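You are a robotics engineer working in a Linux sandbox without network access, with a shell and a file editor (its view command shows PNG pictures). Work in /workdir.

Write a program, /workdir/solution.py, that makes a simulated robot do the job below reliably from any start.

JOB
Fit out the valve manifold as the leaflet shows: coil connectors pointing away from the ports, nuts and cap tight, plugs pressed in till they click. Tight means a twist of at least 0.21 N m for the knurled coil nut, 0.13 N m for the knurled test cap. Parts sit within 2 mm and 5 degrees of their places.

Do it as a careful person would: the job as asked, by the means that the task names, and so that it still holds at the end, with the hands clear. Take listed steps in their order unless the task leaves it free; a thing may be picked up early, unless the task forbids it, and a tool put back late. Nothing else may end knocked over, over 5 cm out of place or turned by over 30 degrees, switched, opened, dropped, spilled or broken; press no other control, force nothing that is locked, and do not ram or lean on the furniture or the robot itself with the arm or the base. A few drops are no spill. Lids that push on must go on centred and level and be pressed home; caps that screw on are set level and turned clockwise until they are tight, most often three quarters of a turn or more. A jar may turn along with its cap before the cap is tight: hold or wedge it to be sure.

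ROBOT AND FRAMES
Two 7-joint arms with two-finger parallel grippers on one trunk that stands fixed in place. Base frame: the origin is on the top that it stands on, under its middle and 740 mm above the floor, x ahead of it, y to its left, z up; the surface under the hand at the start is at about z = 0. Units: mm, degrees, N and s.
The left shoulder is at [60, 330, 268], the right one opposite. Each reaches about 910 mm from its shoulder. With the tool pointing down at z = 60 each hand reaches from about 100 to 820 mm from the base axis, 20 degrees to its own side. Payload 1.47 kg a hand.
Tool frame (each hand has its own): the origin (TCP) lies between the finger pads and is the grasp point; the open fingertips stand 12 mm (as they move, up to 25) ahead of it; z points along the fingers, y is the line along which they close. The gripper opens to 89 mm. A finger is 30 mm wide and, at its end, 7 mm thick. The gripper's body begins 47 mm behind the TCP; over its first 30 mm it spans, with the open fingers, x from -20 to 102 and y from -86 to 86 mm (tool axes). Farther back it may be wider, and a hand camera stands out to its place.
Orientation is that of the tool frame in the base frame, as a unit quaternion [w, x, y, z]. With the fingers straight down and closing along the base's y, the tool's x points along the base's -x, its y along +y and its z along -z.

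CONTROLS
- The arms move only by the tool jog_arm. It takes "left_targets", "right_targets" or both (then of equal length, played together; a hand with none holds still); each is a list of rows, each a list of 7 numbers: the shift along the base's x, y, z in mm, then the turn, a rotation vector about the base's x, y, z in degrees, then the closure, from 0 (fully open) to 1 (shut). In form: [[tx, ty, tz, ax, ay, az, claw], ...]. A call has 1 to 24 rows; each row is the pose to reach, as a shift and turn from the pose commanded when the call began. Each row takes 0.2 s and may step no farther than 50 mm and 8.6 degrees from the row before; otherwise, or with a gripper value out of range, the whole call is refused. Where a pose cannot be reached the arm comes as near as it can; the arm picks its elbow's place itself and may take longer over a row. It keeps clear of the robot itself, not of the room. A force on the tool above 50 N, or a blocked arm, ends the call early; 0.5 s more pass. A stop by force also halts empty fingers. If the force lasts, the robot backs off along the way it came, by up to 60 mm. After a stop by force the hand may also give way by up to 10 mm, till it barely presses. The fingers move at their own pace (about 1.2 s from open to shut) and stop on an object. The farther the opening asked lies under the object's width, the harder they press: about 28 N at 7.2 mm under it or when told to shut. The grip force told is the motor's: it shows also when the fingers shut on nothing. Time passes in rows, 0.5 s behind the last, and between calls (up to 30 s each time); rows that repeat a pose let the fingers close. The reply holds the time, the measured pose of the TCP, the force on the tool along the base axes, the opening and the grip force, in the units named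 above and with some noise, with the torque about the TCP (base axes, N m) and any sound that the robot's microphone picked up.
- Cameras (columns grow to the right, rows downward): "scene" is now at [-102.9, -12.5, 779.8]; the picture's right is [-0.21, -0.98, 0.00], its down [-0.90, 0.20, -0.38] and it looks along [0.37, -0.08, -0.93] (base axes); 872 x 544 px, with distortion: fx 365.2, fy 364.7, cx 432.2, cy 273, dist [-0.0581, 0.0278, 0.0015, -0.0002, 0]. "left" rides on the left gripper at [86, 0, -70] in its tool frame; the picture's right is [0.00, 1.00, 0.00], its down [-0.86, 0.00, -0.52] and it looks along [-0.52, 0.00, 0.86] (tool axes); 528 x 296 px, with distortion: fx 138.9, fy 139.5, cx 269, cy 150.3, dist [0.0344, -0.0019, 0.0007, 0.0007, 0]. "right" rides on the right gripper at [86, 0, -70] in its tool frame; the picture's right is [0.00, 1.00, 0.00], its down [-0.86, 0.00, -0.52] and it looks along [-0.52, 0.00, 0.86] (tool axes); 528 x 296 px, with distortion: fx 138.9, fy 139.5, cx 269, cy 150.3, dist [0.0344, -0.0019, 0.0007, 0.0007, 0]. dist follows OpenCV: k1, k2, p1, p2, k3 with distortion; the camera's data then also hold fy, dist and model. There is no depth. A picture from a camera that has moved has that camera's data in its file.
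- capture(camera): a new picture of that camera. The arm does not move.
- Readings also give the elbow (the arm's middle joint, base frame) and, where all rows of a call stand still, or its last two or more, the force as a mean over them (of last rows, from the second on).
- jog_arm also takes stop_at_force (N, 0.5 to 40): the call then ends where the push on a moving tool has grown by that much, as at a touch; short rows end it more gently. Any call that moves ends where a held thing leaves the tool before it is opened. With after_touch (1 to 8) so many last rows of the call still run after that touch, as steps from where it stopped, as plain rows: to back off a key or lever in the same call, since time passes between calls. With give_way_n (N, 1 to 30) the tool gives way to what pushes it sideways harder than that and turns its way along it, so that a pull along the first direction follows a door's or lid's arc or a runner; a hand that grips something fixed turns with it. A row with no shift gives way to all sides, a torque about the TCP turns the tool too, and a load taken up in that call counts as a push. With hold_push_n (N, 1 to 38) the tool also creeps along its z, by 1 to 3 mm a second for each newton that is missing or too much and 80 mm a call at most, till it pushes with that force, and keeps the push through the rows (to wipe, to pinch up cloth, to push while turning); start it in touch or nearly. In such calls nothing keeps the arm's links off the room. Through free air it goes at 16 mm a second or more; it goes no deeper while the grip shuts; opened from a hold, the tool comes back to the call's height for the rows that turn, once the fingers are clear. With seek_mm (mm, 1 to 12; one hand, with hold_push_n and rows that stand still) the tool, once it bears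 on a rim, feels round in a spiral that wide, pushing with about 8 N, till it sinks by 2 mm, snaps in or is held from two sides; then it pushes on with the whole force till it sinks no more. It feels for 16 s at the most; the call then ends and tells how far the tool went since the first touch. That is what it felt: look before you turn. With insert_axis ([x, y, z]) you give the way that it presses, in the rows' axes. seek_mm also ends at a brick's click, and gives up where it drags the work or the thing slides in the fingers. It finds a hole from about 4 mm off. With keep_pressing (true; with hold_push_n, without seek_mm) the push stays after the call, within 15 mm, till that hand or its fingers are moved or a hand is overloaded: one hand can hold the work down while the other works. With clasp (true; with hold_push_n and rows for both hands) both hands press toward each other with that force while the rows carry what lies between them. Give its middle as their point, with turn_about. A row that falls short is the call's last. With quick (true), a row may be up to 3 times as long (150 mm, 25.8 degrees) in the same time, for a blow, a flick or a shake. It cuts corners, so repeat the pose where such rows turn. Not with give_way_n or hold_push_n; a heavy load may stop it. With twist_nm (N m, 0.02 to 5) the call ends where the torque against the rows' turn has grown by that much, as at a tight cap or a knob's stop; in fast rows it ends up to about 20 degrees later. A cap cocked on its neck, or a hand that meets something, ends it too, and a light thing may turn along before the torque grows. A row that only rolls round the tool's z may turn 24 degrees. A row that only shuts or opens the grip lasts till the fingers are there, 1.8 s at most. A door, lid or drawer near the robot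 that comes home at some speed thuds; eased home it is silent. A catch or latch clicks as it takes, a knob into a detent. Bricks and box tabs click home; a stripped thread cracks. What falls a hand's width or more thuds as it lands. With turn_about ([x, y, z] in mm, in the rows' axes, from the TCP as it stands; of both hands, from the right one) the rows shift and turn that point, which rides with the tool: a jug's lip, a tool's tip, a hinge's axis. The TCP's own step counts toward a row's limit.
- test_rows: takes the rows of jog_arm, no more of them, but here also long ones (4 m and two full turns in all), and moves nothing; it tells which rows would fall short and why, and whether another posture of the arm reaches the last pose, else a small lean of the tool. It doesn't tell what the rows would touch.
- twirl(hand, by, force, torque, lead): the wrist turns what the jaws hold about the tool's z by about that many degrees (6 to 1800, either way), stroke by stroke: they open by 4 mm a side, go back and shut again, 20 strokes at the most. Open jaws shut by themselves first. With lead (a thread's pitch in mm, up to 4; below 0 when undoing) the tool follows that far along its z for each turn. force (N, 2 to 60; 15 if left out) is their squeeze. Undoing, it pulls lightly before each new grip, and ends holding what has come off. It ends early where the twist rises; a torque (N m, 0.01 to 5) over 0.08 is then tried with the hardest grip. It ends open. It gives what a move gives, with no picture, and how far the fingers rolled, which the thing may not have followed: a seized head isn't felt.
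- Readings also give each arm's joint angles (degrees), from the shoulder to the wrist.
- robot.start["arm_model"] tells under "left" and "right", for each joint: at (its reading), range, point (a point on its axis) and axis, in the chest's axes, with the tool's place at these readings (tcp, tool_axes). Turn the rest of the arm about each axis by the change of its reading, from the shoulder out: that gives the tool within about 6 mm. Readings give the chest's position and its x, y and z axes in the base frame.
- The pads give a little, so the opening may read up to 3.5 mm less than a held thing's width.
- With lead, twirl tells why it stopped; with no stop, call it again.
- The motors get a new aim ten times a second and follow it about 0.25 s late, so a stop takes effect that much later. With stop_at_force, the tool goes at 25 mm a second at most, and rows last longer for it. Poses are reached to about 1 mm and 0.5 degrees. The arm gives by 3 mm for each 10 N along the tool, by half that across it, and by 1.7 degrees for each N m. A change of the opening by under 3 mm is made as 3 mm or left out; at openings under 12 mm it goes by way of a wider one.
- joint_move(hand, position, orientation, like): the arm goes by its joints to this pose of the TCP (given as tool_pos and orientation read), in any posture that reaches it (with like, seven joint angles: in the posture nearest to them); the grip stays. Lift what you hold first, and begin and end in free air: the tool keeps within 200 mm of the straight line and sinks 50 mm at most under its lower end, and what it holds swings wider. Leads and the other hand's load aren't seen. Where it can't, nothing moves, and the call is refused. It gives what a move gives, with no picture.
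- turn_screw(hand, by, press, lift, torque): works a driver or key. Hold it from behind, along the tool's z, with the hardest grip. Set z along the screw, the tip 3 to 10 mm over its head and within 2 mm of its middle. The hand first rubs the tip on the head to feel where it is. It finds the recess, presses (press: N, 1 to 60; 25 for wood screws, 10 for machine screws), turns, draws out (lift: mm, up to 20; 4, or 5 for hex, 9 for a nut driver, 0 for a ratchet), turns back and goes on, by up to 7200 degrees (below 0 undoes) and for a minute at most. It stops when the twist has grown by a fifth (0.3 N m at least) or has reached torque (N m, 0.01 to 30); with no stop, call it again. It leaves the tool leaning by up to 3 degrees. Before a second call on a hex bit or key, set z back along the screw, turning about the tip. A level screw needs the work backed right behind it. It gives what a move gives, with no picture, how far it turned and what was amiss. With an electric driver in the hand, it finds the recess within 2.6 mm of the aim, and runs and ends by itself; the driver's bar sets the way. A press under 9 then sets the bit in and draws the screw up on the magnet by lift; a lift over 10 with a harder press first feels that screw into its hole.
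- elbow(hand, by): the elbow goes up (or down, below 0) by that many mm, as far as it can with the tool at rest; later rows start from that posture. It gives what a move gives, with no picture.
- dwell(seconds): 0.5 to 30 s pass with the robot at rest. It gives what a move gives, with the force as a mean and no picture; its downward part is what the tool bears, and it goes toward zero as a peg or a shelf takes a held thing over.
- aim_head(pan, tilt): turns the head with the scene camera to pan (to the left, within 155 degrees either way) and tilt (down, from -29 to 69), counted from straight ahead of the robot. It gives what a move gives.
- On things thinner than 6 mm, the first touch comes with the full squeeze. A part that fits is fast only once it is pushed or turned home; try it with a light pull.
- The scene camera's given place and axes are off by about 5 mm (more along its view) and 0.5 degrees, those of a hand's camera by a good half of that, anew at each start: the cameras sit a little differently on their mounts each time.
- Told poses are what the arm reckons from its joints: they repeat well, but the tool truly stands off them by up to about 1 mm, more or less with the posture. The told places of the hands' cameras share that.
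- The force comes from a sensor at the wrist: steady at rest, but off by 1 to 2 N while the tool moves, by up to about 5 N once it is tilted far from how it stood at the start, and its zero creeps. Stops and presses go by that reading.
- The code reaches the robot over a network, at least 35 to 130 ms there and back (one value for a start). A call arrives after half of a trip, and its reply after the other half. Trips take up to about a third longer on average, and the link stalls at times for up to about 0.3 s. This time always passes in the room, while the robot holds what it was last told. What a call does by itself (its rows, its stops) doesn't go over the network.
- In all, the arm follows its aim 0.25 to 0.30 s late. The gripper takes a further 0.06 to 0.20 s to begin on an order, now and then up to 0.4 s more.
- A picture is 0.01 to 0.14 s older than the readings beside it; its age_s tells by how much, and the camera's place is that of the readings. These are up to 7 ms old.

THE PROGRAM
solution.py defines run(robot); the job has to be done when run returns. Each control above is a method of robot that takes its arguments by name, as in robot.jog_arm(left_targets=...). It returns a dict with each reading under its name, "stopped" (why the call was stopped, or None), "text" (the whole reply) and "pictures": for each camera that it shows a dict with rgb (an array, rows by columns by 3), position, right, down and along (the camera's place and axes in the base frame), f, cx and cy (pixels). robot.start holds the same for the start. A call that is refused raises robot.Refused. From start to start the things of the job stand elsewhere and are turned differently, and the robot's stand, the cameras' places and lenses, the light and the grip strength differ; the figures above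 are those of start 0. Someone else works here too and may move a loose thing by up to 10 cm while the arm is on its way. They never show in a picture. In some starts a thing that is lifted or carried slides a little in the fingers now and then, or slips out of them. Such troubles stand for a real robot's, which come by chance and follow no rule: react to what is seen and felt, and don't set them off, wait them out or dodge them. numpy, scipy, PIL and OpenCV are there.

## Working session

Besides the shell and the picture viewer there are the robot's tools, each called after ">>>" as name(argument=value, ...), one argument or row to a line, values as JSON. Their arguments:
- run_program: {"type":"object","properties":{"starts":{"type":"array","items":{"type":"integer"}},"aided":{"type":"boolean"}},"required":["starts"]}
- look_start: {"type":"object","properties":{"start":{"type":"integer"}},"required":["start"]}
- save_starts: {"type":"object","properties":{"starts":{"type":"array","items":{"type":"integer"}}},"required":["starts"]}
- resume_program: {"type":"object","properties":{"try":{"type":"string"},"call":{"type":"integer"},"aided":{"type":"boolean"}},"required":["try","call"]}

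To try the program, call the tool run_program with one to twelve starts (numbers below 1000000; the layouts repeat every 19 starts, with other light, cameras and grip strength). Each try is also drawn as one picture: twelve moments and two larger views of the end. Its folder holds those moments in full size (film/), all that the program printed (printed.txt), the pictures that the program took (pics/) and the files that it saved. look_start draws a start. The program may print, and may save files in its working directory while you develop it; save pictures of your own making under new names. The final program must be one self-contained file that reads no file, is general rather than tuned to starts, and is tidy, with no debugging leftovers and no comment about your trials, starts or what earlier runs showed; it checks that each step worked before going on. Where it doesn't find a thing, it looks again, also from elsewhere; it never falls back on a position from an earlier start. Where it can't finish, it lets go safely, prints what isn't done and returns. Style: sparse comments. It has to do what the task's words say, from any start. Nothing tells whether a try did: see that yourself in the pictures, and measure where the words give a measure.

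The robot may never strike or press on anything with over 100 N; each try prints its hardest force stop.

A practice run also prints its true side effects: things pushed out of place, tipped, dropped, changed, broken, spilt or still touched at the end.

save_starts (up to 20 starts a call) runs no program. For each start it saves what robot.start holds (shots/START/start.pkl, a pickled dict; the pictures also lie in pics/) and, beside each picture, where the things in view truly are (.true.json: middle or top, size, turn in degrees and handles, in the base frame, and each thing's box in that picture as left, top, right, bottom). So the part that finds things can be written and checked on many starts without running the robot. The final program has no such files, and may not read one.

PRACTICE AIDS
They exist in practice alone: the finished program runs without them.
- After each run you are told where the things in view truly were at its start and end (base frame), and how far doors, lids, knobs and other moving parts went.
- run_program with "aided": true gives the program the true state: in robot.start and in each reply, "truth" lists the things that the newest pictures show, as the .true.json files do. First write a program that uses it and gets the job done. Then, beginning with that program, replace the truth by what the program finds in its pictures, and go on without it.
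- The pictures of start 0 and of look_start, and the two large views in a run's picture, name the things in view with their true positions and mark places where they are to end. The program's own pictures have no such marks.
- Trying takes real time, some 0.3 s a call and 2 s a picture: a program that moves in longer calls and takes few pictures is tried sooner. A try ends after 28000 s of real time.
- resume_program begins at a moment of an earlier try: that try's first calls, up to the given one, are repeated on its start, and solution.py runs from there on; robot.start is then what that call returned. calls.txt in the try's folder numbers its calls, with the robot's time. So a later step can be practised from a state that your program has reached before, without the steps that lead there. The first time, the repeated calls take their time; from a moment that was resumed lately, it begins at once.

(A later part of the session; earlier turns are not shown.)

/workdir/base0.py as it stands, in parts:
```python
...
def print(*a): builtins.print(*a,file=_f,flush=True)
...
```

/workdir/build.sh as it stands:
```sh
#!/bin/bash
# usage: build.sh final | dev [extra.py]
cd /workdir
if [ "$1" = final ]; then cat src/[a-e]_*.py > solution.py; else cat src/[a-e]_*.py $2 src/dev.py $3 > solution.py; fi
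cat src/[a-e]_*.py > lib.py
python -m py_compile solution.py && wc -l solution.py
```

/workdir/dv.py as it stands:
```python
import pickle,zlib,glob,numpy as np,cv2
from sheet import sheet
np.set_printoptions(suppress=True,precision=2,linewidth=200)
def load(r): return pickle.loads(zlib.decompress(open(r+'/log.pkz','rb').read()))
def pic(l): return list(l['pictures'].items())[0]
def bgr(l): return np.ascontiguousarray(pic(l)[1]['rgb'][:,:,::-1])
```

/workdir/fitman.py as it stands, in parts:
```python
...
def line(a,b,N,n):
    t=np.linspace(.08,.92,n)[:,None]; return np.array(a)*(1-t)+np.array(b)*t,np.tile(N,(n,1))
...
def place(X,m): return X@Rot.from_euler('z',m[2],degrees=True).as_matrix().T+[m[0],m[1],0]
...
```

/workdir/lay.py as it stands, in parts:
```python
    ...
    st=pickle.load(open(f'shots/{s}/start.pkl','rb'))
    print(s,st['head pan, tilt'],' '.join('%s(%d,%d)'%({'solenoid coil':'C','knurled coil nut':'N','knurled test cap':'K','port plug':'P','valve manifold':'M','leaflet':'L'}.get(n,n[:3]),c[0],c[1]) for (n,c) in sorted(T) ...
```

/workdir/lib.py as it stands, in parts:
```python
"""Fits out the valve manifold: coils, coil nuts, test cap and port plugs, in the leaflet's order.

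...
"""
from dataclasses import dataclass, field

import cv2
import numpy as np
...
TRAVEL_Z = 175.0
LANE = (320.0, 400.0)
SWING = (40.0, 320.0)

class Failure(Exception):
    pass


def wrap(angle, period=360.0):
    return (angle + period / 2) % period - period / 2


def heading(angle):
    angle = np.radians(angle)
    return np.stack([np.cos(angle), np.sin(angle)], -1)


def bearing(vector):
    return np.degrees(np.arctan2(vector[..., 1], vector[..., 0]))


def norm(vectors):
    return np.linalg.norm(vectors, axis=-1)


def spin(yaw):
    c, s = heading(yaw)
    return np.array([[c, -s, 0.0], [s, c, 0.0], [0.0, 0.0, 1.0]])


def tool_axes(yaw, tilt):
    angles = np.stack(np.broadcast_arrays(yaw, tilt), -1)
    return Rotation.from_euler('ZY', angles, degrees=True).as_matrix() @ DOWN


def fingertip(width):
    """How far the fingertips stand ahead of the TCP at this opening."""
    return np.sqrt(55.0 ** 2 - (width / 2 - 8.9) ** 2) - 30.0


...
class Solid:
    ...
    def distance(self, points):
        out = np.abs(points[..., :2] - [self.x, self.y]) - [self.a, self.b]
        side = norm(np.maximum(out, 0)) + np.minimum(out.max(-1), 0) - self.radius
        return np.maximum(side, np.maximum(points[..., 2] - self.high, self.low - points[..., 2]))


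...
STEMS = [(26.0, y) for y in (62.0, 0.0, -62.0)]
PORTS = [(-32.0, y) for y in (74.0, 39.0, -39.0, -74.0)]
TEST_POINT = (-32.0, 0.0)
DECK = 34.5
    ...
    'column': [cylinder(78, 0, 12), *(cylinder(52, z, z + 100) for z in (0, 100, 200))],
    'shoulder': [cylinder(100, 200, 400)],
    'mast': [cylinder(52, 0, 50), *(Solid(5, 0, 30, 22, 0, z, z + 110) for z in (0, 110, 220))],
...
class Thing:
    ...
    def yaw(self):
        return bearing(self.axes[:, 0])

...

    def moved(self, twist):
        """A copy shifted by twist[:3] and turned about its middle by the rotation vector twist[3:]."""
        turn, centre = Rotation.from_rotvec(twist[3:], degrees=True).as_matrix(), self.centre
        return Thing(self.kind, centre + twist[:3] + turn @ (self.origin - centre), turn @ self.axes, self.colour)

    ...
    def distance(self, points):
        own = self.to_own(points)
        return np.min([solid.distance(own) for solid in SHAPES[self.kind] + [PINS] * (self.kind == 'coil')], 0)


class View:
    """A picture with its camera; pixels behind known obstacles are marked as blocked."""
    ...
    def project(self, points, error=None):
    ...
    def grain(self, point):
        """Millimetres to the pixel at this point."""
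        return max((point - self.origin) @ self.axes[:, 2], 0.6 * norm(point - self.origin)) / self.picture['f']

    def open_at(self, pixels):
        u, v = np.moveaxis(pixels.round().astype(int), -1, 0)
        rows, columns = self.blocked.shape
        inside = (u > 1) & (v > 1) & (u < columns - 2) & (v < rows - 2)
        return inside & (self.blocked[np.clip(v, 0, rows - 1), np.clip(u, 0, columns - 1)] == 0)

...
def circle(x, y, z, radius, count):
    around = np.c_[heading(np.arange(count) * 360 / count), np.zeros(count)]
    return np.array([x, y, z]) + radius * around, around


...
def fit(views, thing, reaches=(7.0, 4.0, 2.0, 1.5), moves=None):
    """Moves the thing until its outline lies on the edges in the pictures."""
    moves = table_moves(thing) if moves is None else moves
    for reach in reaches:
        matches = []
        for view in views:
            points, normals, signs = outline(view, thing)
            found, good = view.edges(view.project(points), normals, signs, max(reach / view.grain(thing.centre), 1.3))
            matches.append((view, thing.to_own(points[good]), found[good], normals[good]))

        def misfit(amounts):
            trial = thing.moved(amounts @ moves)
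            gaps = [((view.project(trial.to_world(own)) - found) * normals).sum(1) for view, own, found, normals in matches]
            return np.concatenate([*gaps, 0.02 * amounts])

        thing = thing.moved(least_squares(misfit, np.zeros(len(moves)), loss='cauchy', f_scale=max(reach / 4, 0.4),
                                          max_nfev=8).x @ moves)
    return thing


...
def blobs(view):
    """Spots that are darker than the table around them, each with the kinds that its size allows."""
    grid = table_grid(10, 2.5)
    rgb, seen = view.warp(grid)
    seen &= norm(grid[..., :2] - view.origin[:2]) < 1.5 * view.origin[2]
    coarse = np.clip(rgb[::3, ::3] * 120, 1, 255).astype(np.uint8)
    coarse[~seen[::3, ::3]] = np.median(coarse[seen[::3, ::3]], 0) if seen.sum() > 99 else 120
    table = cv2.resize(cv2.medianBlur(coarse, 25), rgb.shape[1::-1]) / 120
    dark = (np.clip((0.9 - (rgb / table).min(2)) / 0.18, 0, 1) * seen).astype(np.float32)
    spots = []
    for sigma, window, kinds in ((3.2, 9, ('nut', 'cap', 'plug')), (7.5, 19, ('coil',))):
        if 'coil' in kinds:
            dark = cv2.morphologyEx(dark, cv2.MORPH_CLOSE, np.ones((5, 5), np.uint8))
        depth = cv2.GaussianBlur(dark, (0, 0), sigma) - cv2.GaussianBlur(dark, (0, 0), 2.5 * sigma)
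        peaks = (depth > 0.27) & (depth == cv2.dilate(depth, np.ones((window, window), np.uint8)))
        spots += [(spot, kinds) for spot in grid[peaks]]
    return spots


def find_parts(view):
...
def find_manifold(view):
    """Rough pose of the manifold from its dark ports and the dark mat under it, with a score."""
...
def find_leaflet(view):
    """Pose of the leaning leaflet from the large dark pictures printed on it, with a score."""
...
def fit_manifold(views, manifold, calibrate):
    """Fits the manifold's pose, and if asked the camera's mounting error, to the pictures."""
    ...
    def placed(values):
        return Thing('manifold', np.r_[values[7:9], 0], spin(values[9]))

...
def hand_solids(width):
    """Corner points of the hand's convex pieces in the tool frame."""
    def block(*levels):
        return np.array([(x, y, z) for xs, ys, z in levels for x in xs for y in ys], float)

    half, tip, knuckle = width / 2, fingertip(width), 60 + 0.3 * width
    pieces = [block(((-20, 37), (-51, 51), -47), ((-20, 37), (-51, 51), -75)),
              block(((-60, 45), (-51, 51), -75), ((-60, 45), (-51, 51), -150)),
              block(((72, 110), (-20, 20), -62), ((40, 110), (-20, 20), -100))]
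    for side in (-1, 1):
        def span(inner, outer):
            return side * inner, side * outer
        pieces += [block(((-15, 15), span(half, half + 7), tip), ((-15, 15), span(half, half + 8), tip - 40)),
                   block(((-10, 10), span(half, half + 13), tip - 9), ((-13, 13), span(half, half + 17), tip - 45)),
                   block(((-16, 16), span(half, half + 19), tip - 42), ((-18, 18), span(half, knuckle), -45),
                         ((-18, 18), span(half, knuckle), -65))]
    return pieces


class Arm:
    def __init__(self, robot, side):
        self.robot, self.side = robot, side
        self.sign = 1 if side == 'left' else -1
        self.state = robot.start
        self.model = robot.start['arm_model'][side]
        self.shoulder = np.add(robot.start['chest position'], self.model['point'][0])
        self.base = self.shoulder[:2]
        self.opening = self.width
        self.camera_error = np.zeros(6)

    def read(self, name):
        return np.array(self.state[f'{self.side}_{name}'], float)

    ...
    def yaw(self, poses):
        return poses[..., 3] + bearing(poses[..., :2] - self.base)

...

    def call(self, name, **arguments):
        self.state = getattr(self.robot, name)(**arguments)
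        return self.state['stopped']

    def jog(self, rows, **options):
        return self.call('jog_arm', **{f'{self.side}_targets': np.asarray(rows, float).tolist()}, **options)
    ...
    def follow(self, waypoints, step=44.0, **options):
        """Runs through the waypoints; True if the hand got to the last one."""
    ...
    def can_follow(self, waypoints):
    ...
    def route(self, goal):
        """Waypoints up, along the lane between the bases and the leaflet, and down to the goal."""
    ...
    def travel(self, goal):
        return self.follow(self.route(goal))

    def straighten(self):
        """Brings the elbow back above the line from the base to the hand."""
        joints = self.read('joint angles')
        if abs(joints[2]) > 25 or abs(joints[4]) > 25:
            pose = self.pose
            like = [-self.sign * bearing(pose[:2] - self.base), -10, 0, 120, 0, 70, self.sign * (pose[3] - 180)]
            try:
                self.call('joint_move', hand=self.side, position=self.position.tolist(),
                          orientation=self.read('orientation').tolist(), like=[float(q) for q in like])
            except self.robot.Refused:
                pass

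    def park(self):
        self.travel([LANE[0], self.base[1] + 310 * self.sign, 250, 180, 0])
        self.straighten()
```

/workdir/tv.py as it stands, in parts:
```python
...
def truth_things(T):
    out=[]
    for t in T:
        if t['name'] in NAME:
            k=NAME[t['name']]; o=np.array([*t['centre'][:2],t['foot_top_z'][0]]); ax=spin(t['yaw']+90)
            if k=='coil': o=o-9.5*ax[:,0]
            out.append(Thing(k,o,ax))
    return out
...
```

```bash
cd /workdir; python - <<'E'
p='src/c_arm.py'; s=open(p).read()
s=s.replace("""        self.camera_error = np.zeros(6)
""","""        self.camera_error = np.zeros(6)
        self.parked = False
        self.heard = ''
""")
s=s.replace("""        self.state = getattr(self.robot, name)(**arguments)
""","""        self.state = getattr(self.robot, name)(**arguments)
        self.heard += str(self.state.get('heard') or '')
        self.parked = False
""")
s=s.replace("""    def call(self, name, **arguments):""","""    def span(self, poses):
        \"\"\"Distance from the shoulder to the wrist.\"\"\"
        along = tool_axes(self.yaw(poses), poses[:, 4])[:, :, 2]
        back = self.shoulder - poses[:, :3] + 247 * along
        ahead = (back * along).sum(1)
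        return np.hypot(ahead, np.maximum(norm(back - ahead[:, None] * along) - 76, 0))

    def hulls(self):
        return [self.position + piece @ self.axes.T for piece in hand_solids(self.width)]

    def call(self, name, **arguments):""")
s=s.replace("""        if abs(joints[2]) > 25 or abs(joints[4]) > 25:""","""        if self.read('elbow')[2] < 480 or abs(joints[4]) > 25:""")
s=s.replace("""        self.travel([LANE[0], self.base[1] + 310 * self.sign, 250, 180, 0])
        self.straighten()
""","""        if not self.parked:
            self.travel([LANE[0], self.base[1] + 310 * self.sign, 250, 180, 0])
            self.straighten()
            self.parked = True
""")
open(p,'w').write(s)
p='src/a_head.py'; s=open(p).read()
s=s.replace("""from dataclasses import dataclass, field
""","""from dataclasses import dataclass, field
from functools import lru_cache
""")
s=s.replace("""class Failure(Exception):
    pass
""","""class Failure(Exception):
    \"\"\"The job cannot go on.\"\"\"


class Mishap(Exception):
    \"\"\"A step did not work and can be tried again.\"\"\"
""")
s=s.replace("""def fingertip(width):""","""def raised(pose, height):
    return pose + np.array([0, 0, height, 0, 0])


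def fingertip(width):""")
open(p,'w').write(s)
p='src/b_vision.py'; s=open(p).read()
s=s.replace("""    def moved(self, twist):""","""    def placed(self, origin, axes):
        \"\"\"A copy of a thing that is given in the frame with this origin and these axes.\"\"\"
        return Thing(self.kind, origin + axes @ self.origin, axes @ self.axes, self.colour)

    def relative(self, origin, axes):
        return self.placed(-origin @ axes, axes.T)

    def moved(self, twist):""")
s=s.replace("""    return pieces
""","""    return pieces


@lru_cache
def hand_points(width):
    \"\"\"Points all over the hand and the wrist in the tool frame.\"\"\"
    clouds = [circle(0, 0, z, 55, 16)[0] for z in range(-300, -150, 30)]
    for index, piece in enumerate(hand_solids(width)):
        levels = piece.reshape(-1, 2, 2, 3)
        counts = (np.ptp(piece, axis=0)[[2, 0, 1]] / (14 if index < 3 else 6)).astype(int) + 2
        grid = np.indices(counts).reshape(3, -1).T / (counts - 1)
        skin = grid[(grid % 1 == 0).any(1)] * (np.array(levels.shape[:3]) - 1)
        clouds.append(np.stack([map_coordinates(levels[..., i], skin.T, order=1) for i in range(3)], -1))
    return np.vstack(clouds)
""")
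open(p,'w').write(s)
E
cat > src/d_bench.py <<'E'


@dataclass(frozen=True)
class Handling:
    width: float
    fingertips: float
    opening: float
    release: float
    seat: float
    entry: float
    pitch: float = 0.0
    torque: float = 0.0


# Gripped width, fingertip height over the part's foot, openings, foot height when home and when entering.
HANDLING = {
    'coil': Handling(38, 22, 54, 46, 43, 97),
    'nut': Handling(28, 3, 44, 35, 87, 97, pitch=1.25, torque=0.3),
    'cap': Handling(22, 3, 38, 29, 51.3, 63, pitch=2.0, torque=0.2),
    'plug': Handling(15, 12.5, 32, 21, 26, DECK),
}
LEAFLET_STEPS = [
    *(('coil', colour, stem) for colour, stem in zip(('grey', 'green', 'grey'), STEMS)),
    *(('nut', 'grey', stem) for stem in STEMS),
    ('cap', 'yellow', TEST_POINT),
    *(('plug', colour, port) for colour, port in zip(('red', 'blue', 'yellow', 'yellow'), PORTS)),
]
# Distances that the hand needs from each kind of thing, and that it would like to have.
CLEARANCE = {'leaflet': (0, 40), 'column': (4, 30), 'shoulder': (0, 30), 'mast': (10, 35), 'manifold': (1, 6)}


class Bench:
    """What is known of the table, and the ways of looking at it."""

    def __init__(self, robot):
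        self.robot = robot
        self.arms = [Arm(robot, 'left'), Arm(robot, 'right')]
        self.fixtures = [Thing('mast', np.zeros(3)), *(Thing('column', np.r_[arm.base, 0]) for arm in self.arms)]
        self.manifold = None
        self.loose, self.fitted = [], []

    def use(self, arm):
        for other in self.arms:
            if other is not arm:
                other.park()

    def view(self, arm=None, screens=None):
        camera = arm.side if arm else 'scene'
        picture = self.robot.capture(camera=camera)['pictures'][camera]
        hulls = [hull for thing in (self.fixtures + self.fitted if screens is None else screens) for hull in thing.hulls()]
        for other in self.arms:
            hulls += [hull for index, hull in enumerate(other.hulls()) if other is not arm or index not in (1, 2)]
        return View(picture, arm.camera_error if arm else np.zeros(6), hulls)

    def survey(self):
        self.use(None)
        for pan in (None, 0, 30, -30):
            if pan is not None:
                self.robot.aim_head(pan=pan, tilt=62)
            view = self.view()
            manifold = find_manifold(view)
            if manifold.score > 0.8:
                break
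        else:
            raise Failure('the manifold was not found')
        self.manifold = fit_manifold([view], manifold, False)[0]
        leaflet = find_leaflet(view)
        self.fixtures += [leaflet] * bool(leaflet.score > 0.3)
        found = [self.calibrate(arm) for arm in self.arms]
        self.manifold = max(found, key=lambda thing: thing.score)
        self.fixtures.append(self.manifold)
        self.note(View(view.picture, screens=[hull for thing in self.fixtures for hull in thing.hulls()]))

    def calibrate(self, arm):
        """Learns how the hand camera sits on its mount by looking at the manifold from several sides."""
        self.use(arm)
        x, y = np.clip(self.manifold.origin[0] + 55, *LANE), self.manifold.origin[1]
        views = []
        for z, swing in ((TRAVEL_Z, 180), (TRAVEL_Z, 280), (140, 230), (140, 130), (TRAVEL_Z, 80)):
            arm.follow([[x, y, z, swing, 0]] if views else arm.route([x, y, z, swing, 0]))
            views.append(self.view(arm))
        manifold, arm.camera_error = fit_manifold(views, self.manifold, True)
        if manifold.score < 40:
            raise Failure(f'the {arm.side} hand camera does not see the manifold')
        return manifold

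    def note(self, view):
        """Brings the list of loose parts up to date with a picture."""
        kept = []
        for part in self.loose:
            visible = view.open_at(view.project(part.centre)) and view.covers(part.centre)
            if not visible or view.grain(part.centre) > max(1.25 * part.grain, 2.0):
                kept.append(part)
        fresh = [part for part in find_parts(view)
                 if -70 < part.origin[0] < 560 and abs(part.origin[1] - self.manifold.origin[1]) < 680]
        self.loose = kept + [part for part in fresh if all(norm(part.centre - old.centre) > 22 for old in kept)]

    def matching(self, seat, score):
        return [part for part in self.loose if (part.kind, part.colour) == (seat.kind, seat.colour) and part.score > score]

    def lookouts(self):
        """Takes one new look after another, first with the head and then with the hands."""
        self.use(None)
        yield self.view()
        for x, y, swing in ((230, 0, 180), (330, 480, 180), (150, 690, 180), (380, 150, 240)):
            for arm in self.arms:
                self.use(arm)
                arm.travel([x, y * arm.sign, 280, 180 + (swing - 180) * arm.sign, 0])
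                yield self.view(arm)

    def find(self, seat):
        """The loose parts that could go on this seat, the convincing ones if there are any."""
        sure = 0.55 if seat.colour != 'grey' else 0.7
        if not self.matching(seat, sure):
            for view in self.lookouts():
                self.note(view)
                if self.matching(seat, sure):
                    break
        parts = self.matching(seat, sure) or self.matching(seat, 0.0)
        if not parts:
            raise Failure('the part was not found')
        return parts


@dataclass
class Move:
    cost: float
    arm: Arm = None
    part: Thing = None
    target: Thing = None
    pick: np.ndarray = None
    place: np.ndarray = None
    stroke: float = 0.0


class Planner:
    """Chooses the arm and the hand poses that take a part to its place with the most room to spare."""

    def __init__(self, bench):
        self.bench = bench
        self.tested = []

    @staticmethod
    def grasps(arm, thing, tilt):
        handling = HANDLING[thing.kind]
        if thing.kind == 'coil':
            yaws = thing.yaw + np.array([0.0, 180.0])
        else:
            yaws = bearing(thing.origin[:2] - arm.base) + np.linspace(*SWING, 21)
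        pinch = np.array([-0.15 * tilt, 0, fingertip(handling.width)])
        height = handling.fingertips + (15 - abs(pinch[0])) * abs(heading(tilt)[1])
        positions = thing.origin + [0, 0, height] - tool_axes(yaws, tilt) @ pinch
        return np.c_[positions, arm.swing(positions[:, :2], yaws), np.full(len(yaws), tilt)]

    def costs(self, arm, poses, opening, part):
        span, off_middle = arm.span(poses), np.abs(poses[:, 3] - 180) / (180 - SWING[0])
        costs = (np.maximum(150 - span, 0) / 30) ** 2 + (np.maximum(span - 600, 0) / 30) ** 2 + 0.2 * off_middle ** 4
        costs[(span < 100) | (span > 650) | (off_middle > 1.04)] = np.inf
        for tested_arm, pose, reached in self.tested:
            if tested_arm is arm and not reached:
                costs[self.alike(poses, pose)] = np.inf
        live = np.isfinite(costs)
        if not live.any():
            return costs
        axes = tool_axes(arm.yaw(poses[live]), poses[live, 4])
        points = poses[live, None, :3] + hand_points(opening) @ axes.transpose(0, 2, 1)
        shoulders = [Thing('shoulder', np.r_[other.base, 0]) for other in self.bench.arms if other is not arm]
        near = [thing for thing in self.bench.loose + self.bench.fitted
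                if thing is not part and norm(thing.origin[:2] - poses[0, :2]) < 140]
        for thing in self.bench.fixtures + shoulders + near:
            least, ample = CLEARANCE.get(thing.kind, (1, 6) if thing in self.bench.fitted else (1.5, 14))
            gap = thing.distance(points).min(1)
            costs[live] += np.where(gap < least, np.inf, 1.5 * np.clip((ample - gap) / (ample - least), 0, 1) ** 2)
        return costs

    @staticmethod
    def alike(poses, pose):
        apart = np.abs(poses - pose)
        return (norm(apart[..., :3]) < 20) & (apart[..., 3] < 22) & (apart[..., 4] < 4)

    def options(self, thing, part, placing):
        """For each arm and tilt: the poses at the thing, their costs, and the stroke that turning is free for."""
        handling, table = HANDLING[thing.kind], {}
        seated = placing and thing.origin[2] > 1
        for arm in self.bench.arms:
            for tilt in (0, -12, -20, -30, 15, 28):
                poses, stroke = self.grasps(arm, thing, tilt), 0.0
                costs = self.costs(arm, poses, handling.release if placing else handling.opening, part)
                if seated and handling.pitch:
                    strokes = np.zeros(len(poses))
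                    for i in range(1, len(poses)):
                        free = max(costs[i - 1:i + 1]) < costs.min() + 1.5
                        strokes[i] = free * (strokes[i - 1] + poses[i, 3] - poses[i - 1, 3])
                    stroke = strokes.max()
                    costs = np.where((strokes == stroke) & (stroke > 50), costs.min() + 60 / max(stroke, 1), np.inf)
                table[arm, tilt] = poses, costs + abs(tilt) * (0.05 if seated else 0.012), stroke
        return table

    @staticmethod
    def pair(part, target, picks, places):
        best = Move(np.inf)
        for (arm, tilt), (poses, costs, _) in picks.items():
            goals, goal_costs, stroke = places[arm, tilt]
            totals = costs[:, None] + goal_costs + 0.25 * arm.parked
            if part.kind == 'coil':
                totals[[0, 1], [1, 0]] = np.inf
            totals += 0.0003 * np.abs(poses[:, None, 3] - goals[:, 3])
            i, j = np.unravel_index(totals.argmin(), totals.shape)
            if totals[i, j] < best.cost:
                best = Move(totals[i, j], arm, part, target, poses[i], goals[j], stroke)
        return best

    def spots(self, part):
        """The part as it would stand on some free places of the table."""
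        grid = np.array([(x, y, 0.0) for x in range(220, 400, 40) for y in range(-420, 421, 30)])
        things = [thing for thing in self.bench.fixtures + self.bench.loose if thing is not part]
        room = np.min([thing.distance(grid + [0, 0, 2]) for thing in things], 0)
        merit = np.minimum(room, 75) - 0.03 * norm(grid - part.origin * [1, 1, 0]) - 0.05 * np.abs(grid[:, 1])
        spots = []
        for _ in range(3):
            spots.append(grid[merit.argmax()])
            merit[norm(grid - spots[-1]) < 130] = -np.inf
        yaws = (0, 90, -90) if part.kind == 'coil' else (0,)
        return [Thing(part.kind, spot, spin(yaw), part.colour) for spot in spots for yaw in yaws]

    def best(self, parts, seat):
        """The cheapest move to the seat, or to a free spot where the part can be gripped anew."""
        places = self.options(seat, None, True)
        picks = {part: self.options(part, part, False) for part in parts}
        best = min((self.pair(part, seat, picks[part], places) for part in parts), key=lambda move: move.cost)

        def least(table):
            return min(costs.min() for _, costs, _ in table.values())

        part = min(parts, key=lambda part: least(picks[part]))
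        if best.cost > least(picks[part]) + least(places) + 1.5:
            for spot in self.spots(part):
                move = self.pair(part, spot, picks[part], self.options(spot, part, True))
                move.cost += 0.8 + self.pair(spot, seat, self.options(spot, part, False), places).cost
                best = min(best, move, key=lambda move: move.cost)
        return best

    def reaches(self, arm, pose, stroke=0.0):
        for tested_arm, tested, reached in self.tested:
            if tested_arm is arm and self.alike(pose, tested):
                return reached
        reached = arm.can_follow([*arm.route(pose), pose - [0, 0, 0, stroke, 0]])
        self.tested.append((arm, pose, reached))
        return reached

    def plan(self, parts, seat):
        for _ in range(14):
            move = self.best(parts, seat)
            if np.isinf(move.cost):
                break
            self.bench.use(move.arm)
            if self.reaches(move.arm, move.pick) and self.reaches(move.arm, move.place, move.stroke):
                return move
        raise Mishap('no hand has room to take the part to its place')
E
python - <<'E'
p='/workdir/src/b_vision.py'; s=open(p).read()
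s=s.replace("""    def open_at(self, pixels):""","""    def covers(self, points):
        return norm(points[..., :2] - self.origin[:2]) < 1.5 * self.origin[2]

    def open_at(self, pixels):""")
s=s.replace("""    seen &= norm(grid[..., :2] - view.origin[:2]) < 1.5 * view.origin[2]
""","""    seen &= view.covers(grid)
""")
open(p,'w').write(s)
E
cat > t9.py <<'E'
# offline planner check on true layouts
from tv import *
class FakeRobot:
    def __init__(s,st): s.start=st
def bench_for(s):
    st=pickle.load(open(f'shots/{s}/start.pkl','rb')); T={}
    for c in ('scene','left','right'):
        for t in json.load(open(f'shots/{s}/pics/000_{c}.true.json'))['things']: T[(t['name'],tuple(t['centre']))]=t
    T=list(T.values()); b=Bench(FakeRobot(st))
    m=[t for t in T if t['name']=='valve manifold'][0]; b.manifold=Thing('manifold',np.r_[m['centre'][:2],0])
    t=[t for t in T if t['name']=='leaflet'][0]; ax=spin(t['yaw']+90)
    b.fixtures+=[b.manifold,Thing('leaflet',np.r_[t['centre'][:2],0]-96*ax[:,0],Rot.from_euler('ZY',[t['yaw']+90,27],degrees=True).as_matrix())]
    b.loose=truth_things(T)
    for a in b.arms: a.parked=True
    return b
if __name__=='__main__':
  for s in map(int,sys.argv[1:]):
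    b=bench_for(s); P=Planner(b); out=[]; t0=time.time()
    for kind,colour,xy in LEAFLET_STEPS:
        seat=Thing(kind,np.r_[xy,HANDLING[kind].seat],colour=colour).placed(b.manifold.origin,b.manifold.axes)
        parts=[p for p in b.loose if p.kind==kind]
        if not parts: out.append('none'); b.fitted.append(seat); continue
        parts=parts[:1]
        for k in range(3):
            m=P.best(parts,seat)
            if m.arm is None: out.append('FAIL %s %s'%(kind,parts[0].origin[:2])); b.loose.remove(parts[0]); break
            for a in b.arms: a.parked=a is not m.arm
            out.append('%s%s%s%d/%d>%d%s:%.1f'%('' if m.target is seat else '*',kind[:2],m.arm.side[0].upper(),m.pick[4],m.pick[3],m.place[3],'~%d'%m.stroke if m.stroke else '',m.cost)); b.loose.remove(m.part)
            if m.target is seat: break
            b.loose.append(m.target); parts=[m.target]
        b.fitted.append(seat)
    print(s,' '.join(out),'%.0fs'%(time.time()-t0),flush=True)
E
./build.sh final; python -c "
import lib;print(len(lib.hand_points(44)))"; (python t9.py 0 2 4 6 8 10 12 14 16 18 > v/p0.txt 2>&1 & python t9.py 1 3 5 7 9 11 13 15 17 > v/p1.txt 2>&1; wait); cat v/p0.txt v/p1.txt
```

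```text
956 solution.py
1986
0 coR0/224>124:0.3 coR0/159>309:1.2 coR0/155>136:0.0 nuR0/236>320~280:0.6 nuR0/236>320~280:0.6 nuR0/292>320~280:0.7 caR0/180>180~112:0.5 plR-20/193>221:1.5 plR0/124>124:1.5 plL-12/291>110:1.6 plL0/236>250:0.6 21s
2 coL-12/161>54:1.5 coL0/219>58:0.2 coL0/56>62:0.3 nuL0/208>320~280:0.6 nuL0/236>320~280:0.6 nuR0/236>320~280:0.9 caR0/278>180~112:0.6 plR0/138>138:0.2 plR-20/110>249:2.0 plR0/124>124:1.1 plR0/138>138:0.6 22s
4 *coL-12/195>161:1.6 coR0/221>113:0.3 *coL28/289>161:2.1 coL0/161>37:0.3 coL0/268>226:0.1 nuL0/236>320~280:0.6 nuL0/236>320~280:0.6 nuL0/236>320~280:0.6 caL0/236>278~98:0.6 plR0/236>236:0.5 plR0/152>109:1.5 plR-20/69>319:2.9 plR0/180>110:0.7 23s
6 coL0/320>170:1.1 coL0/175>189:0.6 coL-30/265>206:2.0 nuL0/152>320~280:1.2 *nuL-30/180>180:2.9 nuL0/236>320~280:0.7 nuL0/236>320~280:0.6 caL-12/221>220~68:2.1 plL28/122>64:2.1 plL15/95>52:6.9 plL-30/124>99:2.5 plL-20/111>125:1.5 26s
8 coR-12/135>307:1.2 coR0/151>315:0.4 coR0/233>143:0.1 nuR0/236>320~280:0.6 nuR0/236>320~280:0.6 nuR0/320>320~280:0.8 caR0/306>180~112:0.8 plR0/138>138:0.2 plR0/124>124:1.5 plR0/110>138:1.2 plR0/208>138:0.6 22s
10 coL0/245>234:0.3 coR-12/138>309:1.7 coR0/152>136:0.0 nuR-20/153>319~278:1.9 nuR0/236>320~280:0.6 nuR-12/193>319~279:1.4 caR-12/82>319~111:1.6 plR0/180>138:0.3 plR0/124>124:1.5 plR0/124>124:1.1 plR0/138>138:0.6 20s
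12 coL0/237>223:0.3 coL0/119>230:0.1 coL0/279>235:0.1 nuL0/236>320~280:0.9 nuL0/96>320~280:1.2 nuL0/236>320~280:0.7 caL0/236>292~112:0.6 plL0/264>236:0.9 plL0/54>236:1.6 plL15/222>278:1.3 plL0/82>236:0.8 21s
14 coR0/192>117:0.3 coR0/311>121:0.3 FAIL coil [102.83  -3.54] *nuR-30/192>193:3.7 nuR0/236>320~280:0.6 nuR0/152>320~280:0.7 nuL0/250>320~280:1.0 caL0/236>292~112:0.6 plL0/180>180:0.2 plL0/236>236:1.4 plL0/236>236:1.2 plL0/236>236:0.6 30s
16 coR15/228>112:1.3 coL15/173>218:2.2 coL0/83>226:0.4 nuL0/138>320~280:1.2 nuL0/236>320~280:0.6 nuL0/68>320~280:0.8 caL0/236>278~98:0.6 plR0/138>138:0.7 plR0/123>110:1.4 plR15/250>151:1.4 plL0/236>236:0.8 22s
18 coL0/184>207:0.3 coL0/57>217:0.5 coL0/127>226:0.1 nuL0/236>320~280:0.6 nuL0/208>320~280:0.6 nuR0/264>320~280:0.9 caR0/180>166~112:0.5 plL0/180>180:0.8 plL0/236>222:1.5 plL-12/124>96:1.1 plL0/236>236:0.6 22s
1 coR0/223>124:0.5 coR0/146>309:0.7 coR0/130>136:0.0 nuR0/236>320~280:1.2 nuR-20/180>319~278:3.5 nuR0/236>320~280:0.6 caR0/208>180~112:0.5 plR0/138>138:0.2 plR-20/220>249:1.9 plL-20/277>124:2.1 plL0/236>250:0.6 20s
3 coR0/265>117:0.3 coR0/272>301:0.2 coL0/99>235:0.4 nuL0/194>320~280:0.6 nuL0/236>320~280:0.6 nuL0/82>320~280:0.7 caL0/236>292~112:0.6 *plL-30/277>235:2.4 plL0/180>180:0.2 plL0/236>236:1.7 plL-12/263>96:1.3 plL0/194>236:0.6 30s
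5 coR0/200>117:0.3 coR0/150>301:0.3 coL0/118>235:0.3 nuL0/166>320~280:0.7 nuL0/236>320~280:0.6 nuL0/236>320~280:0.6 caL0/236>292~112:0.6 plL0/180>180:0.2 plR-20/110>235:1.9 plR0/124>110:1.2 plR-20/180>249:1.8 21s
7 coL0/265>241:0.9 coL0/125>64:0.3 coL0/257>246:0.1 nuR0/236>320~280:0.9 nuR0/194>320~280:0.6 nuR0/320>320~280:1.1 caR0/180>180~98:0.6 plR0/152>152:0.4 plR0/124>124:1.5 plR0/138>138:1.1 plL0/264>250:1.2 21s
9 coL0/297>223:0.4 coL0/261>50:0.3 coL0/226>235:0.0 nuL0/236>320~280:0.6 nuL0/68>320~280:0.8 nuL0/250>320~280:0.6 caR0/194>166~98:1.1 plR0/138>138:0.2 plR-20/110>235:1.7 plR0/124>110:1.2 plL-12/319>124:1.6 21s
11 coR0/128>117:0.3 coR0/173>121:0.1 coL0/182>55:0.8 nuL0/236>320~280:0.6 *nuR-30/180>180:3.3 nuR0/236>320~280:0.6 nuR0/236>320~280:0.6 caR0/166>166~98:0.6 plR-12/68>221:1.1 plR-20/234>235:1.7 plR0/124>110:1.2 plL0/222>236:0.8 29s
13 coL0/135>184:0.3 coR0/192>291:0.4 none nuR0/236>320~280:0.8 nuR0/236>320~280:0.6 nuR0/236>320~280:0.6 caL0/250>264~112:1.3 plR0/96>96:1.1 plR0/236>292:2.0 plR15/292>151:1.8 plR0/180>109:0.6 21s
15 coR0/266>113:0.3 coL0/45>217:0.5 coL0/206>226:0.0 nuL-20/249>319~278:2.3 nuL-12/277>319~279:1.4 nuL0/236>320~280:0.6 caL0/236>278~98:0.6 plR0/236>236:0.5 plR0/166>110:1.4 plR0/124>109:1.1 plR0/110>110:1.0 22s
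17 coR0/198>124:0.3 *coL-30/239>226:2.1 coL0/228>238:0.0 coL0/265>242:0.1 nuL0/264>320~280:0.8 nuL0/194>320~280:0.7 nuL0/194>320~280:0.6 caR0/138>180~112:0.9 plL0/194>194:0.6 plL0/68>250:1.6 plL-12/166>110:1.1 plR0/138>138:0.8 24s
```

```bash
cd /workdir; ls runs/016_start14/film; python - <<'E'
import cv2,glob
f=sorted(glob.glob('runs/016_start14/film/*.png')); 
for a in f: print(a,cv2.imread(a).shape)
E
```

```text
00_0s.png
01_15s.png
02_20s.png
03_33s.png
04_40s.png
05_51s.png
06_58s.png
07_71s.png
08_77s.png
09_88s.png
10_96s.png
11_98s.png
runs/016_start14/film/00_0s.png (400, 640, 3)
runs/016_start14/film/01_15s.png (400, 640, 3)
runs/016_start14/film/02_20s.png (400, 640, 3)
runs/016_start14/film/03_33s.png (400, 640, 3)
runs/016_start14/film/04_40s.png (400, 640, 3)
runs/016_start14/film/05_51s.png (400, 640, 3)
runs/016_start14/film/06_58s.png (400, 640, 3)
runs/016_start14/film/07_71s.png (400, 640, 3)
runs/016_start14/film/08_77s.png (400, 640, 3)
runs/016_start14/film/09_88s.png (400, 640, 3)
runs/016_start14/film/10_96s.png (400, 640, 3)
runs/016_start14/film/11_98s.png (400, 640, 3)
```

View /workdir/runs/016_start14/film.png

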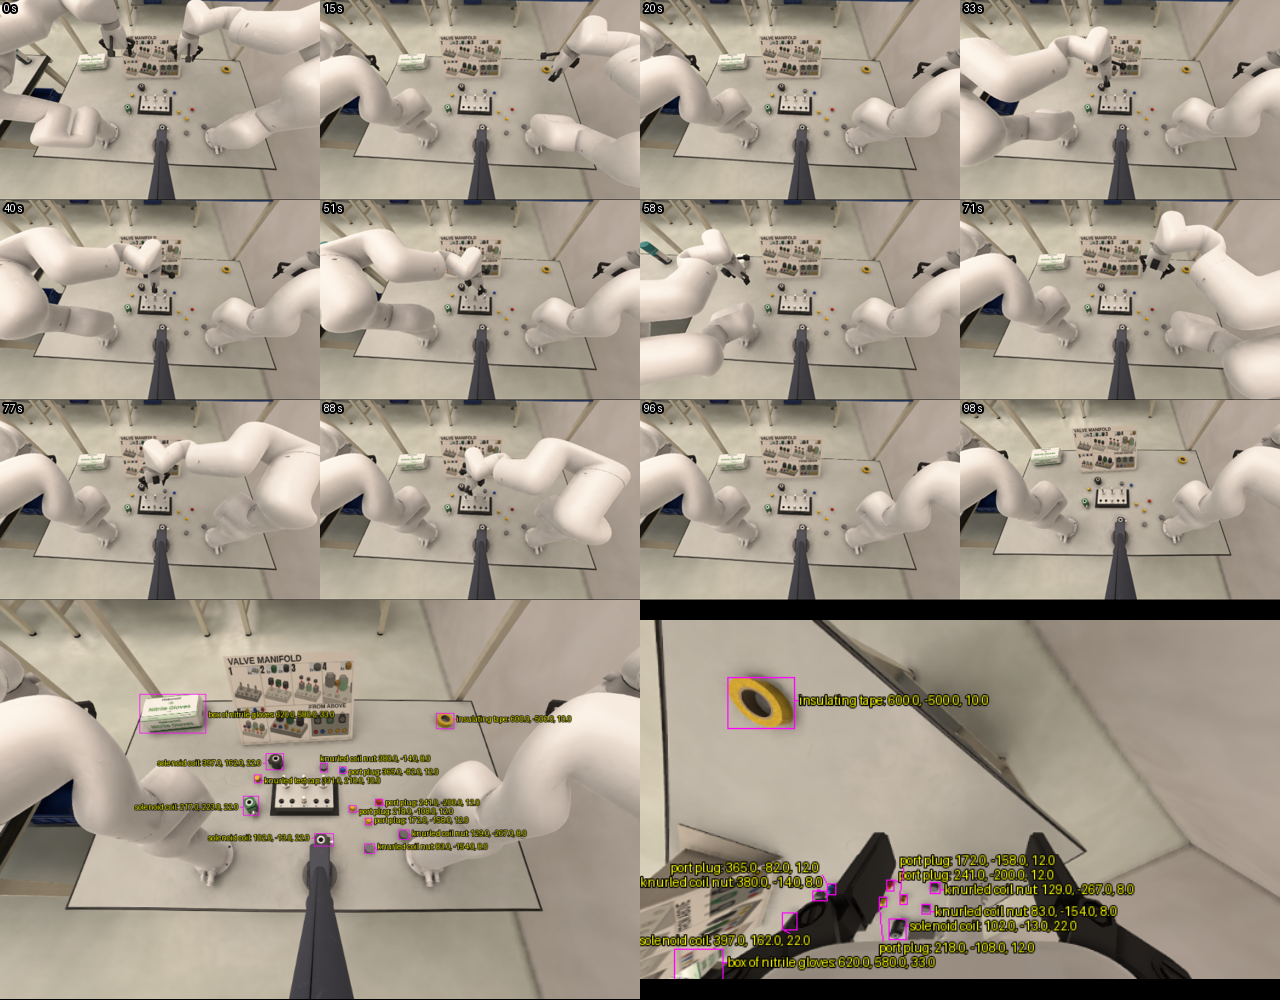

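```bash
cd /workdir; cat > t10.py <<'E'
from tv import *
L=load('runs/016_start14'); ims=[]
for i,l in enumerate(L):
    cam=list(l['pictures'])[0]
    if cam=='scene': continue
    v=View(l['pictures'][cam])
    P=np.array([[0,0,0],[0,0,300.]])
    if not v.open_at(v.project(P[0])) or (P[0]-v.origin)@v.axes[:,2]<50: continue
    k=3; im=cv2.resize(bgr(l),None,fx=k,fy=k,interpolation=cv2.INTER_CUBIC)
    for z in range(0,401,50):
        for x in (0,35):
            p=np.array([x,0,z*1.])
            if (p-v.origin)@v.axes[:,2]>20:
                u=(v.project(p)*k+1).astype(int); cv2.circle(im,tuple(u.tolist()),2,(0,0,255) if x else (0,255,0),-1)
    u=(v.project(np.array([20,0,100.]))*k).astype(int); x0=np.clip(u[0]-260,0,im.shape[1]-520); y0=np.clip(u[1]-220,0,im.shape[0]-440)
    c=im[y0:y0+440,x0:x0+520].copy(); cv2.putText(c,'%d %s'%(i,v.origin.round()),(5,15),0,.5,(255,0,0)); ims.append(c)
print(len(ims)); ims=ims[:6]
while len(ims)<6: ims.append(ims[0]*0)
cv2.imwrite('v/a.png',np.vstack([np.hstack(ims[:3]),np.hstack(ims[3:6])]))
E
python t10.py
```

```text
16
```

View /workdir/v/a.png

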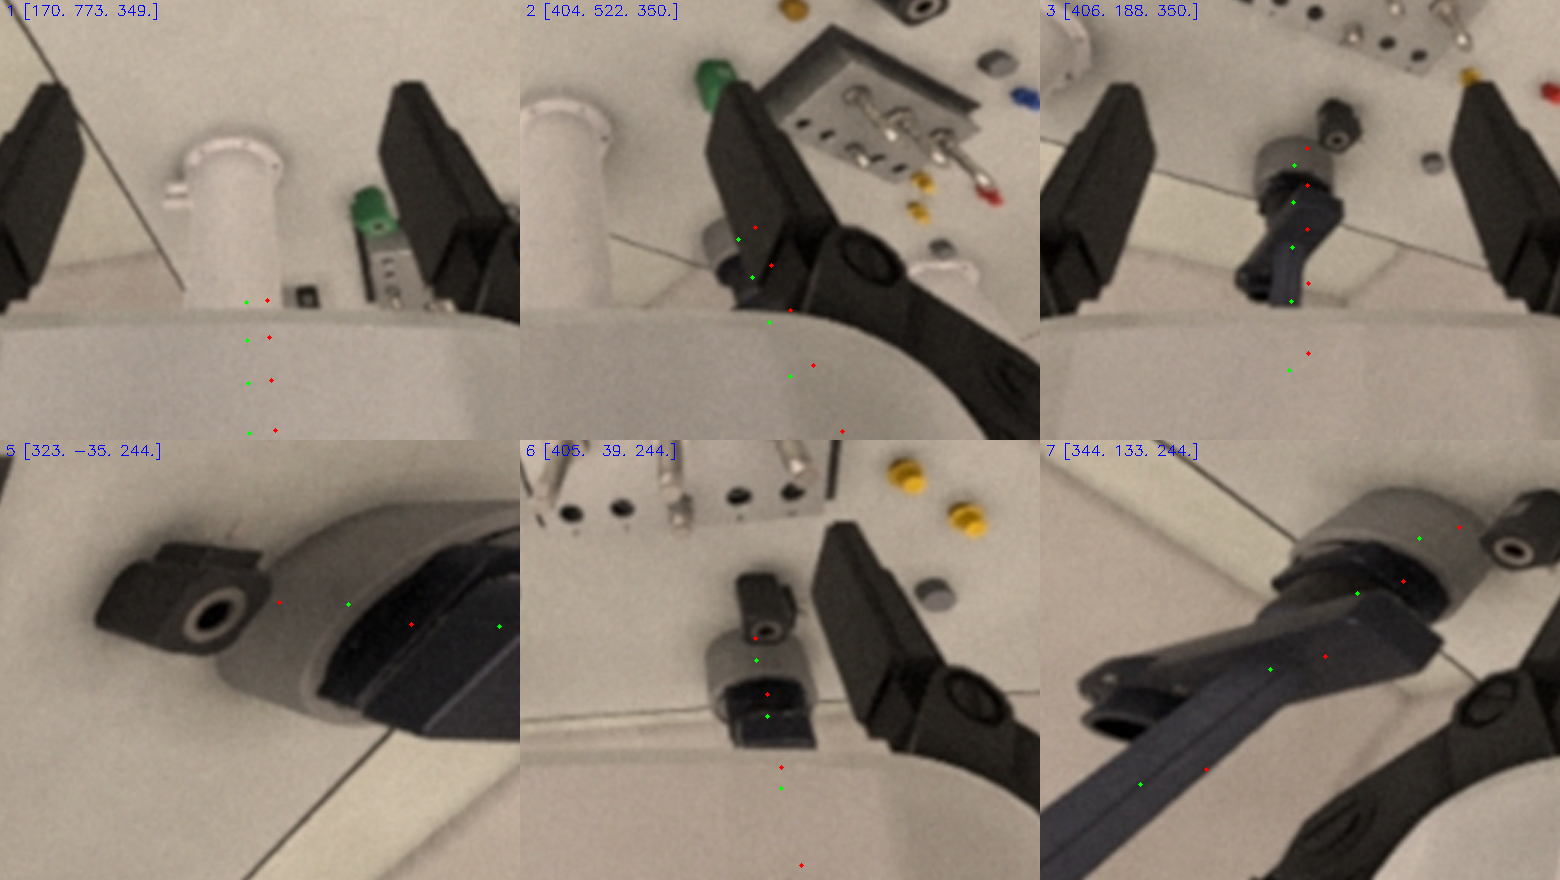

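```bash
cd /workdir; cat > t10.py <<'E'
from tv import *
L=load('runs/016_start14'); ims=[]
print(L[0]['head pan, tilt'],L[0]['pictures']['scene']['position'],L[-1]['pictures']['scene']['position'])
def box(x0,x1,y,z0,z1): return np.array([(x,yy,z) for x in(x0,x1) for yy in(-y,y) for z in(z0,z1)],float)
for i,l in enumerate(L):
    cam=list(l['pictures'])[0]
    if i not in (0,3,7,8,10,13,17,18,20): continue
    v=View(l['pictures'][cam]); k=4; im=cv2.resize(np.clip((bgr(l)/255.)**.55*255,0,255).astype(np.uint8),None,fx=k,fy=k,interpolation=cv2.INTER_CUBIC)
    B=box(*map(float,sys.argv[1:6]))@spin(2.5).T
    for a in range(8):
        for b in range(a):
            if bin(a^b).count('1')==1: cv2.line(im,*[tuple((v.project(B[j])*k+1.5).astype(int).tolist()) for j in(a,b)],(0,0,255),1)
    for z in (0,45):
        for u in v.project(circle(0,0,z,50,40)[0]): cv2.circle(im,tuple((u*k+1.5).astype(int).tolist()),1,(0,255,0),-1)
    u=(v.project(np.array([20,0,80.]))*k).astype(int); x0=np.clip(u[0]-260,0,im.shape[1]-520); y0=np.clip(u[1]-170,0,im.shape[0]-340)
    c=im[y0:y0+340,x0:x0+520].copy(); cv2.putText(c,'%d %s'%(i,v.origin.round()),(5,15),0,.5,(255,0,0)); ims.append(c)
cv2.imwrite('v/a.png',np.vstack([np.hstack(ims[j:j+3]) for j in(0,3,6)]))
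E
python t10.py -70 60 22 80 125
```

```text
[2.5, 63.1] [-95.4   2.8 784.8] [-99.2  -0.1 781.6]
```

View /workdir/v/a.png

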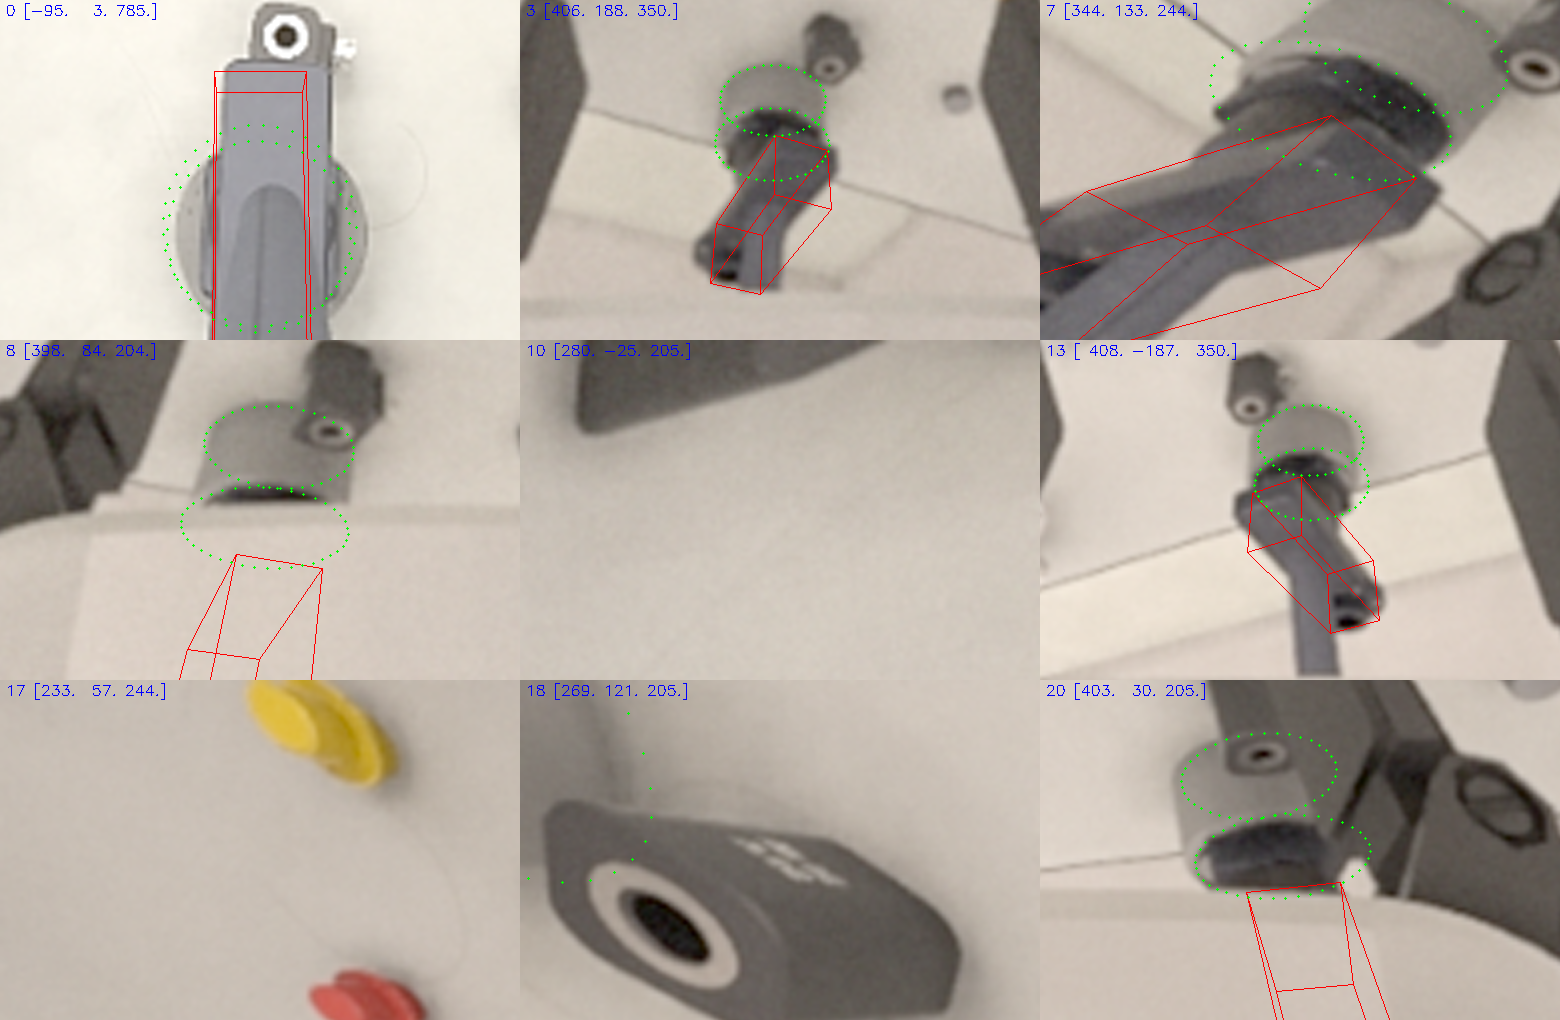

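```bash
cd /workdir; cat > t11.py <<'E'
from t9 import *
b=bench_for(0); arm=b.arms[0]; M=b.manifold
seats=[Thing(k,np.r_[xy,HANDLING[k].seat],colour=c).placed(M.origin,M.axes) for k,c,xy in LEAFLET_STEPS]
def gaps(seat,others,up=0,op=None):
    out=[]
    for yaw in range(0,360,15):
        h=HANDLING[seat.kind]; ax=tool_axes(yaw,0); p=seat.origin+[0,0,h.fingertips+up+fingertip(h.width)]
        pts=p+hand_points(op or h.release)@ax.T
        g=[(o.distance(pts).min(),o.kind[:2]) for o in others]; g=min(g); out.append('%d:%.0f%s'%(yaw,g[0],g[1]))
    return ' '.join(out)
print('coil',gaps(seats[1],seats[:1]+seats[2:3]))
print('cap',gaps(seats[6],seats[:6]))
for name,i,o in (('T alone',8,[]),('T after P',8,[7]),('P alone',7,[]),('P after T',7,[8])):
    print(name,gaps(seats[i],seats[:7]+[seats[j] for j in o]))
E
python t11.py
```

```text
coil 0:5co 15:4co 30:5co 45:10co 60:17co 75:23co 90:29co 105:23co 120:17co 135:10co 150:5co 165:4co 180:5co 195:4co 210:5co 225:10co 240:17co 255:23co 270:29co 285:23co 300:17co 315:10co 330:5co 345:4co
cap 0:23co 15:14nu 30:12co 45:9co 60:1nu 75:0nu 90:2nu 105:0nu 120:1nu 135:9co 150:12co 165:14nu 180:23co 195:14nu 210:12co 225:9co 240:1nu 255:0nu 270:2nu 285:0nu 300:1nu 315:9co 330:12co 345:14nu
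T alone 0:2ca 15:1ca 30:0ca 45:-2nu 60:-1nu 75:-2nu 90:-2nu 105:-2nu 120:-2nu 135:-2nu 150:0ca 165:1ca 180:2ca 195:1ca 210:0ca 225:-2nu 240:-1nu 255:-2nu 270:-2nu 285:-2nu 300:-2nu 315:-2nu 330:0ca 345:1ca
T after P 0:2ca 15:1ca 30:0ca 45:-2nu 60:-1nu 75:-2nu 90:-2nu 105:-2nu 120:-2nu 135:-2nu 150:0ca 165:1ca 180:2ca 195:1ca 210:0ca 225:-2nu 240:-1nu 255:-2nu 270:-2nu 285:-2nu 300:-2nu 315:-2nu 330:0ca 345:1ca
P alone 0:21co 15:14nu 30:6co 45:0co 60:-6nu 75:-3nu 90:-4nu 105:-3nu 120:1co 135:7nu 150:7nu 165:8nu 180:7nu 195:7nu 210:6co 225:0co 240:-6nu 255:-3nu 270:-4nu 285:-3nu 300:1co 315:10co 330:17co 345:21co
P after T 0:4pl 15:3pl 30:2pl 45:0co 60:-6nu 75:-3nu 90:-4nu 105:-3nu 120:1co 135:2pl 150:2pl 165:3pl 180:4pl 195:3pl 210:2pl 225:0co 240:-6nu 255:-3nu 270:-4nu 285:-3nu 300:1co 315:2pl 330:2pl 345:3pl
```

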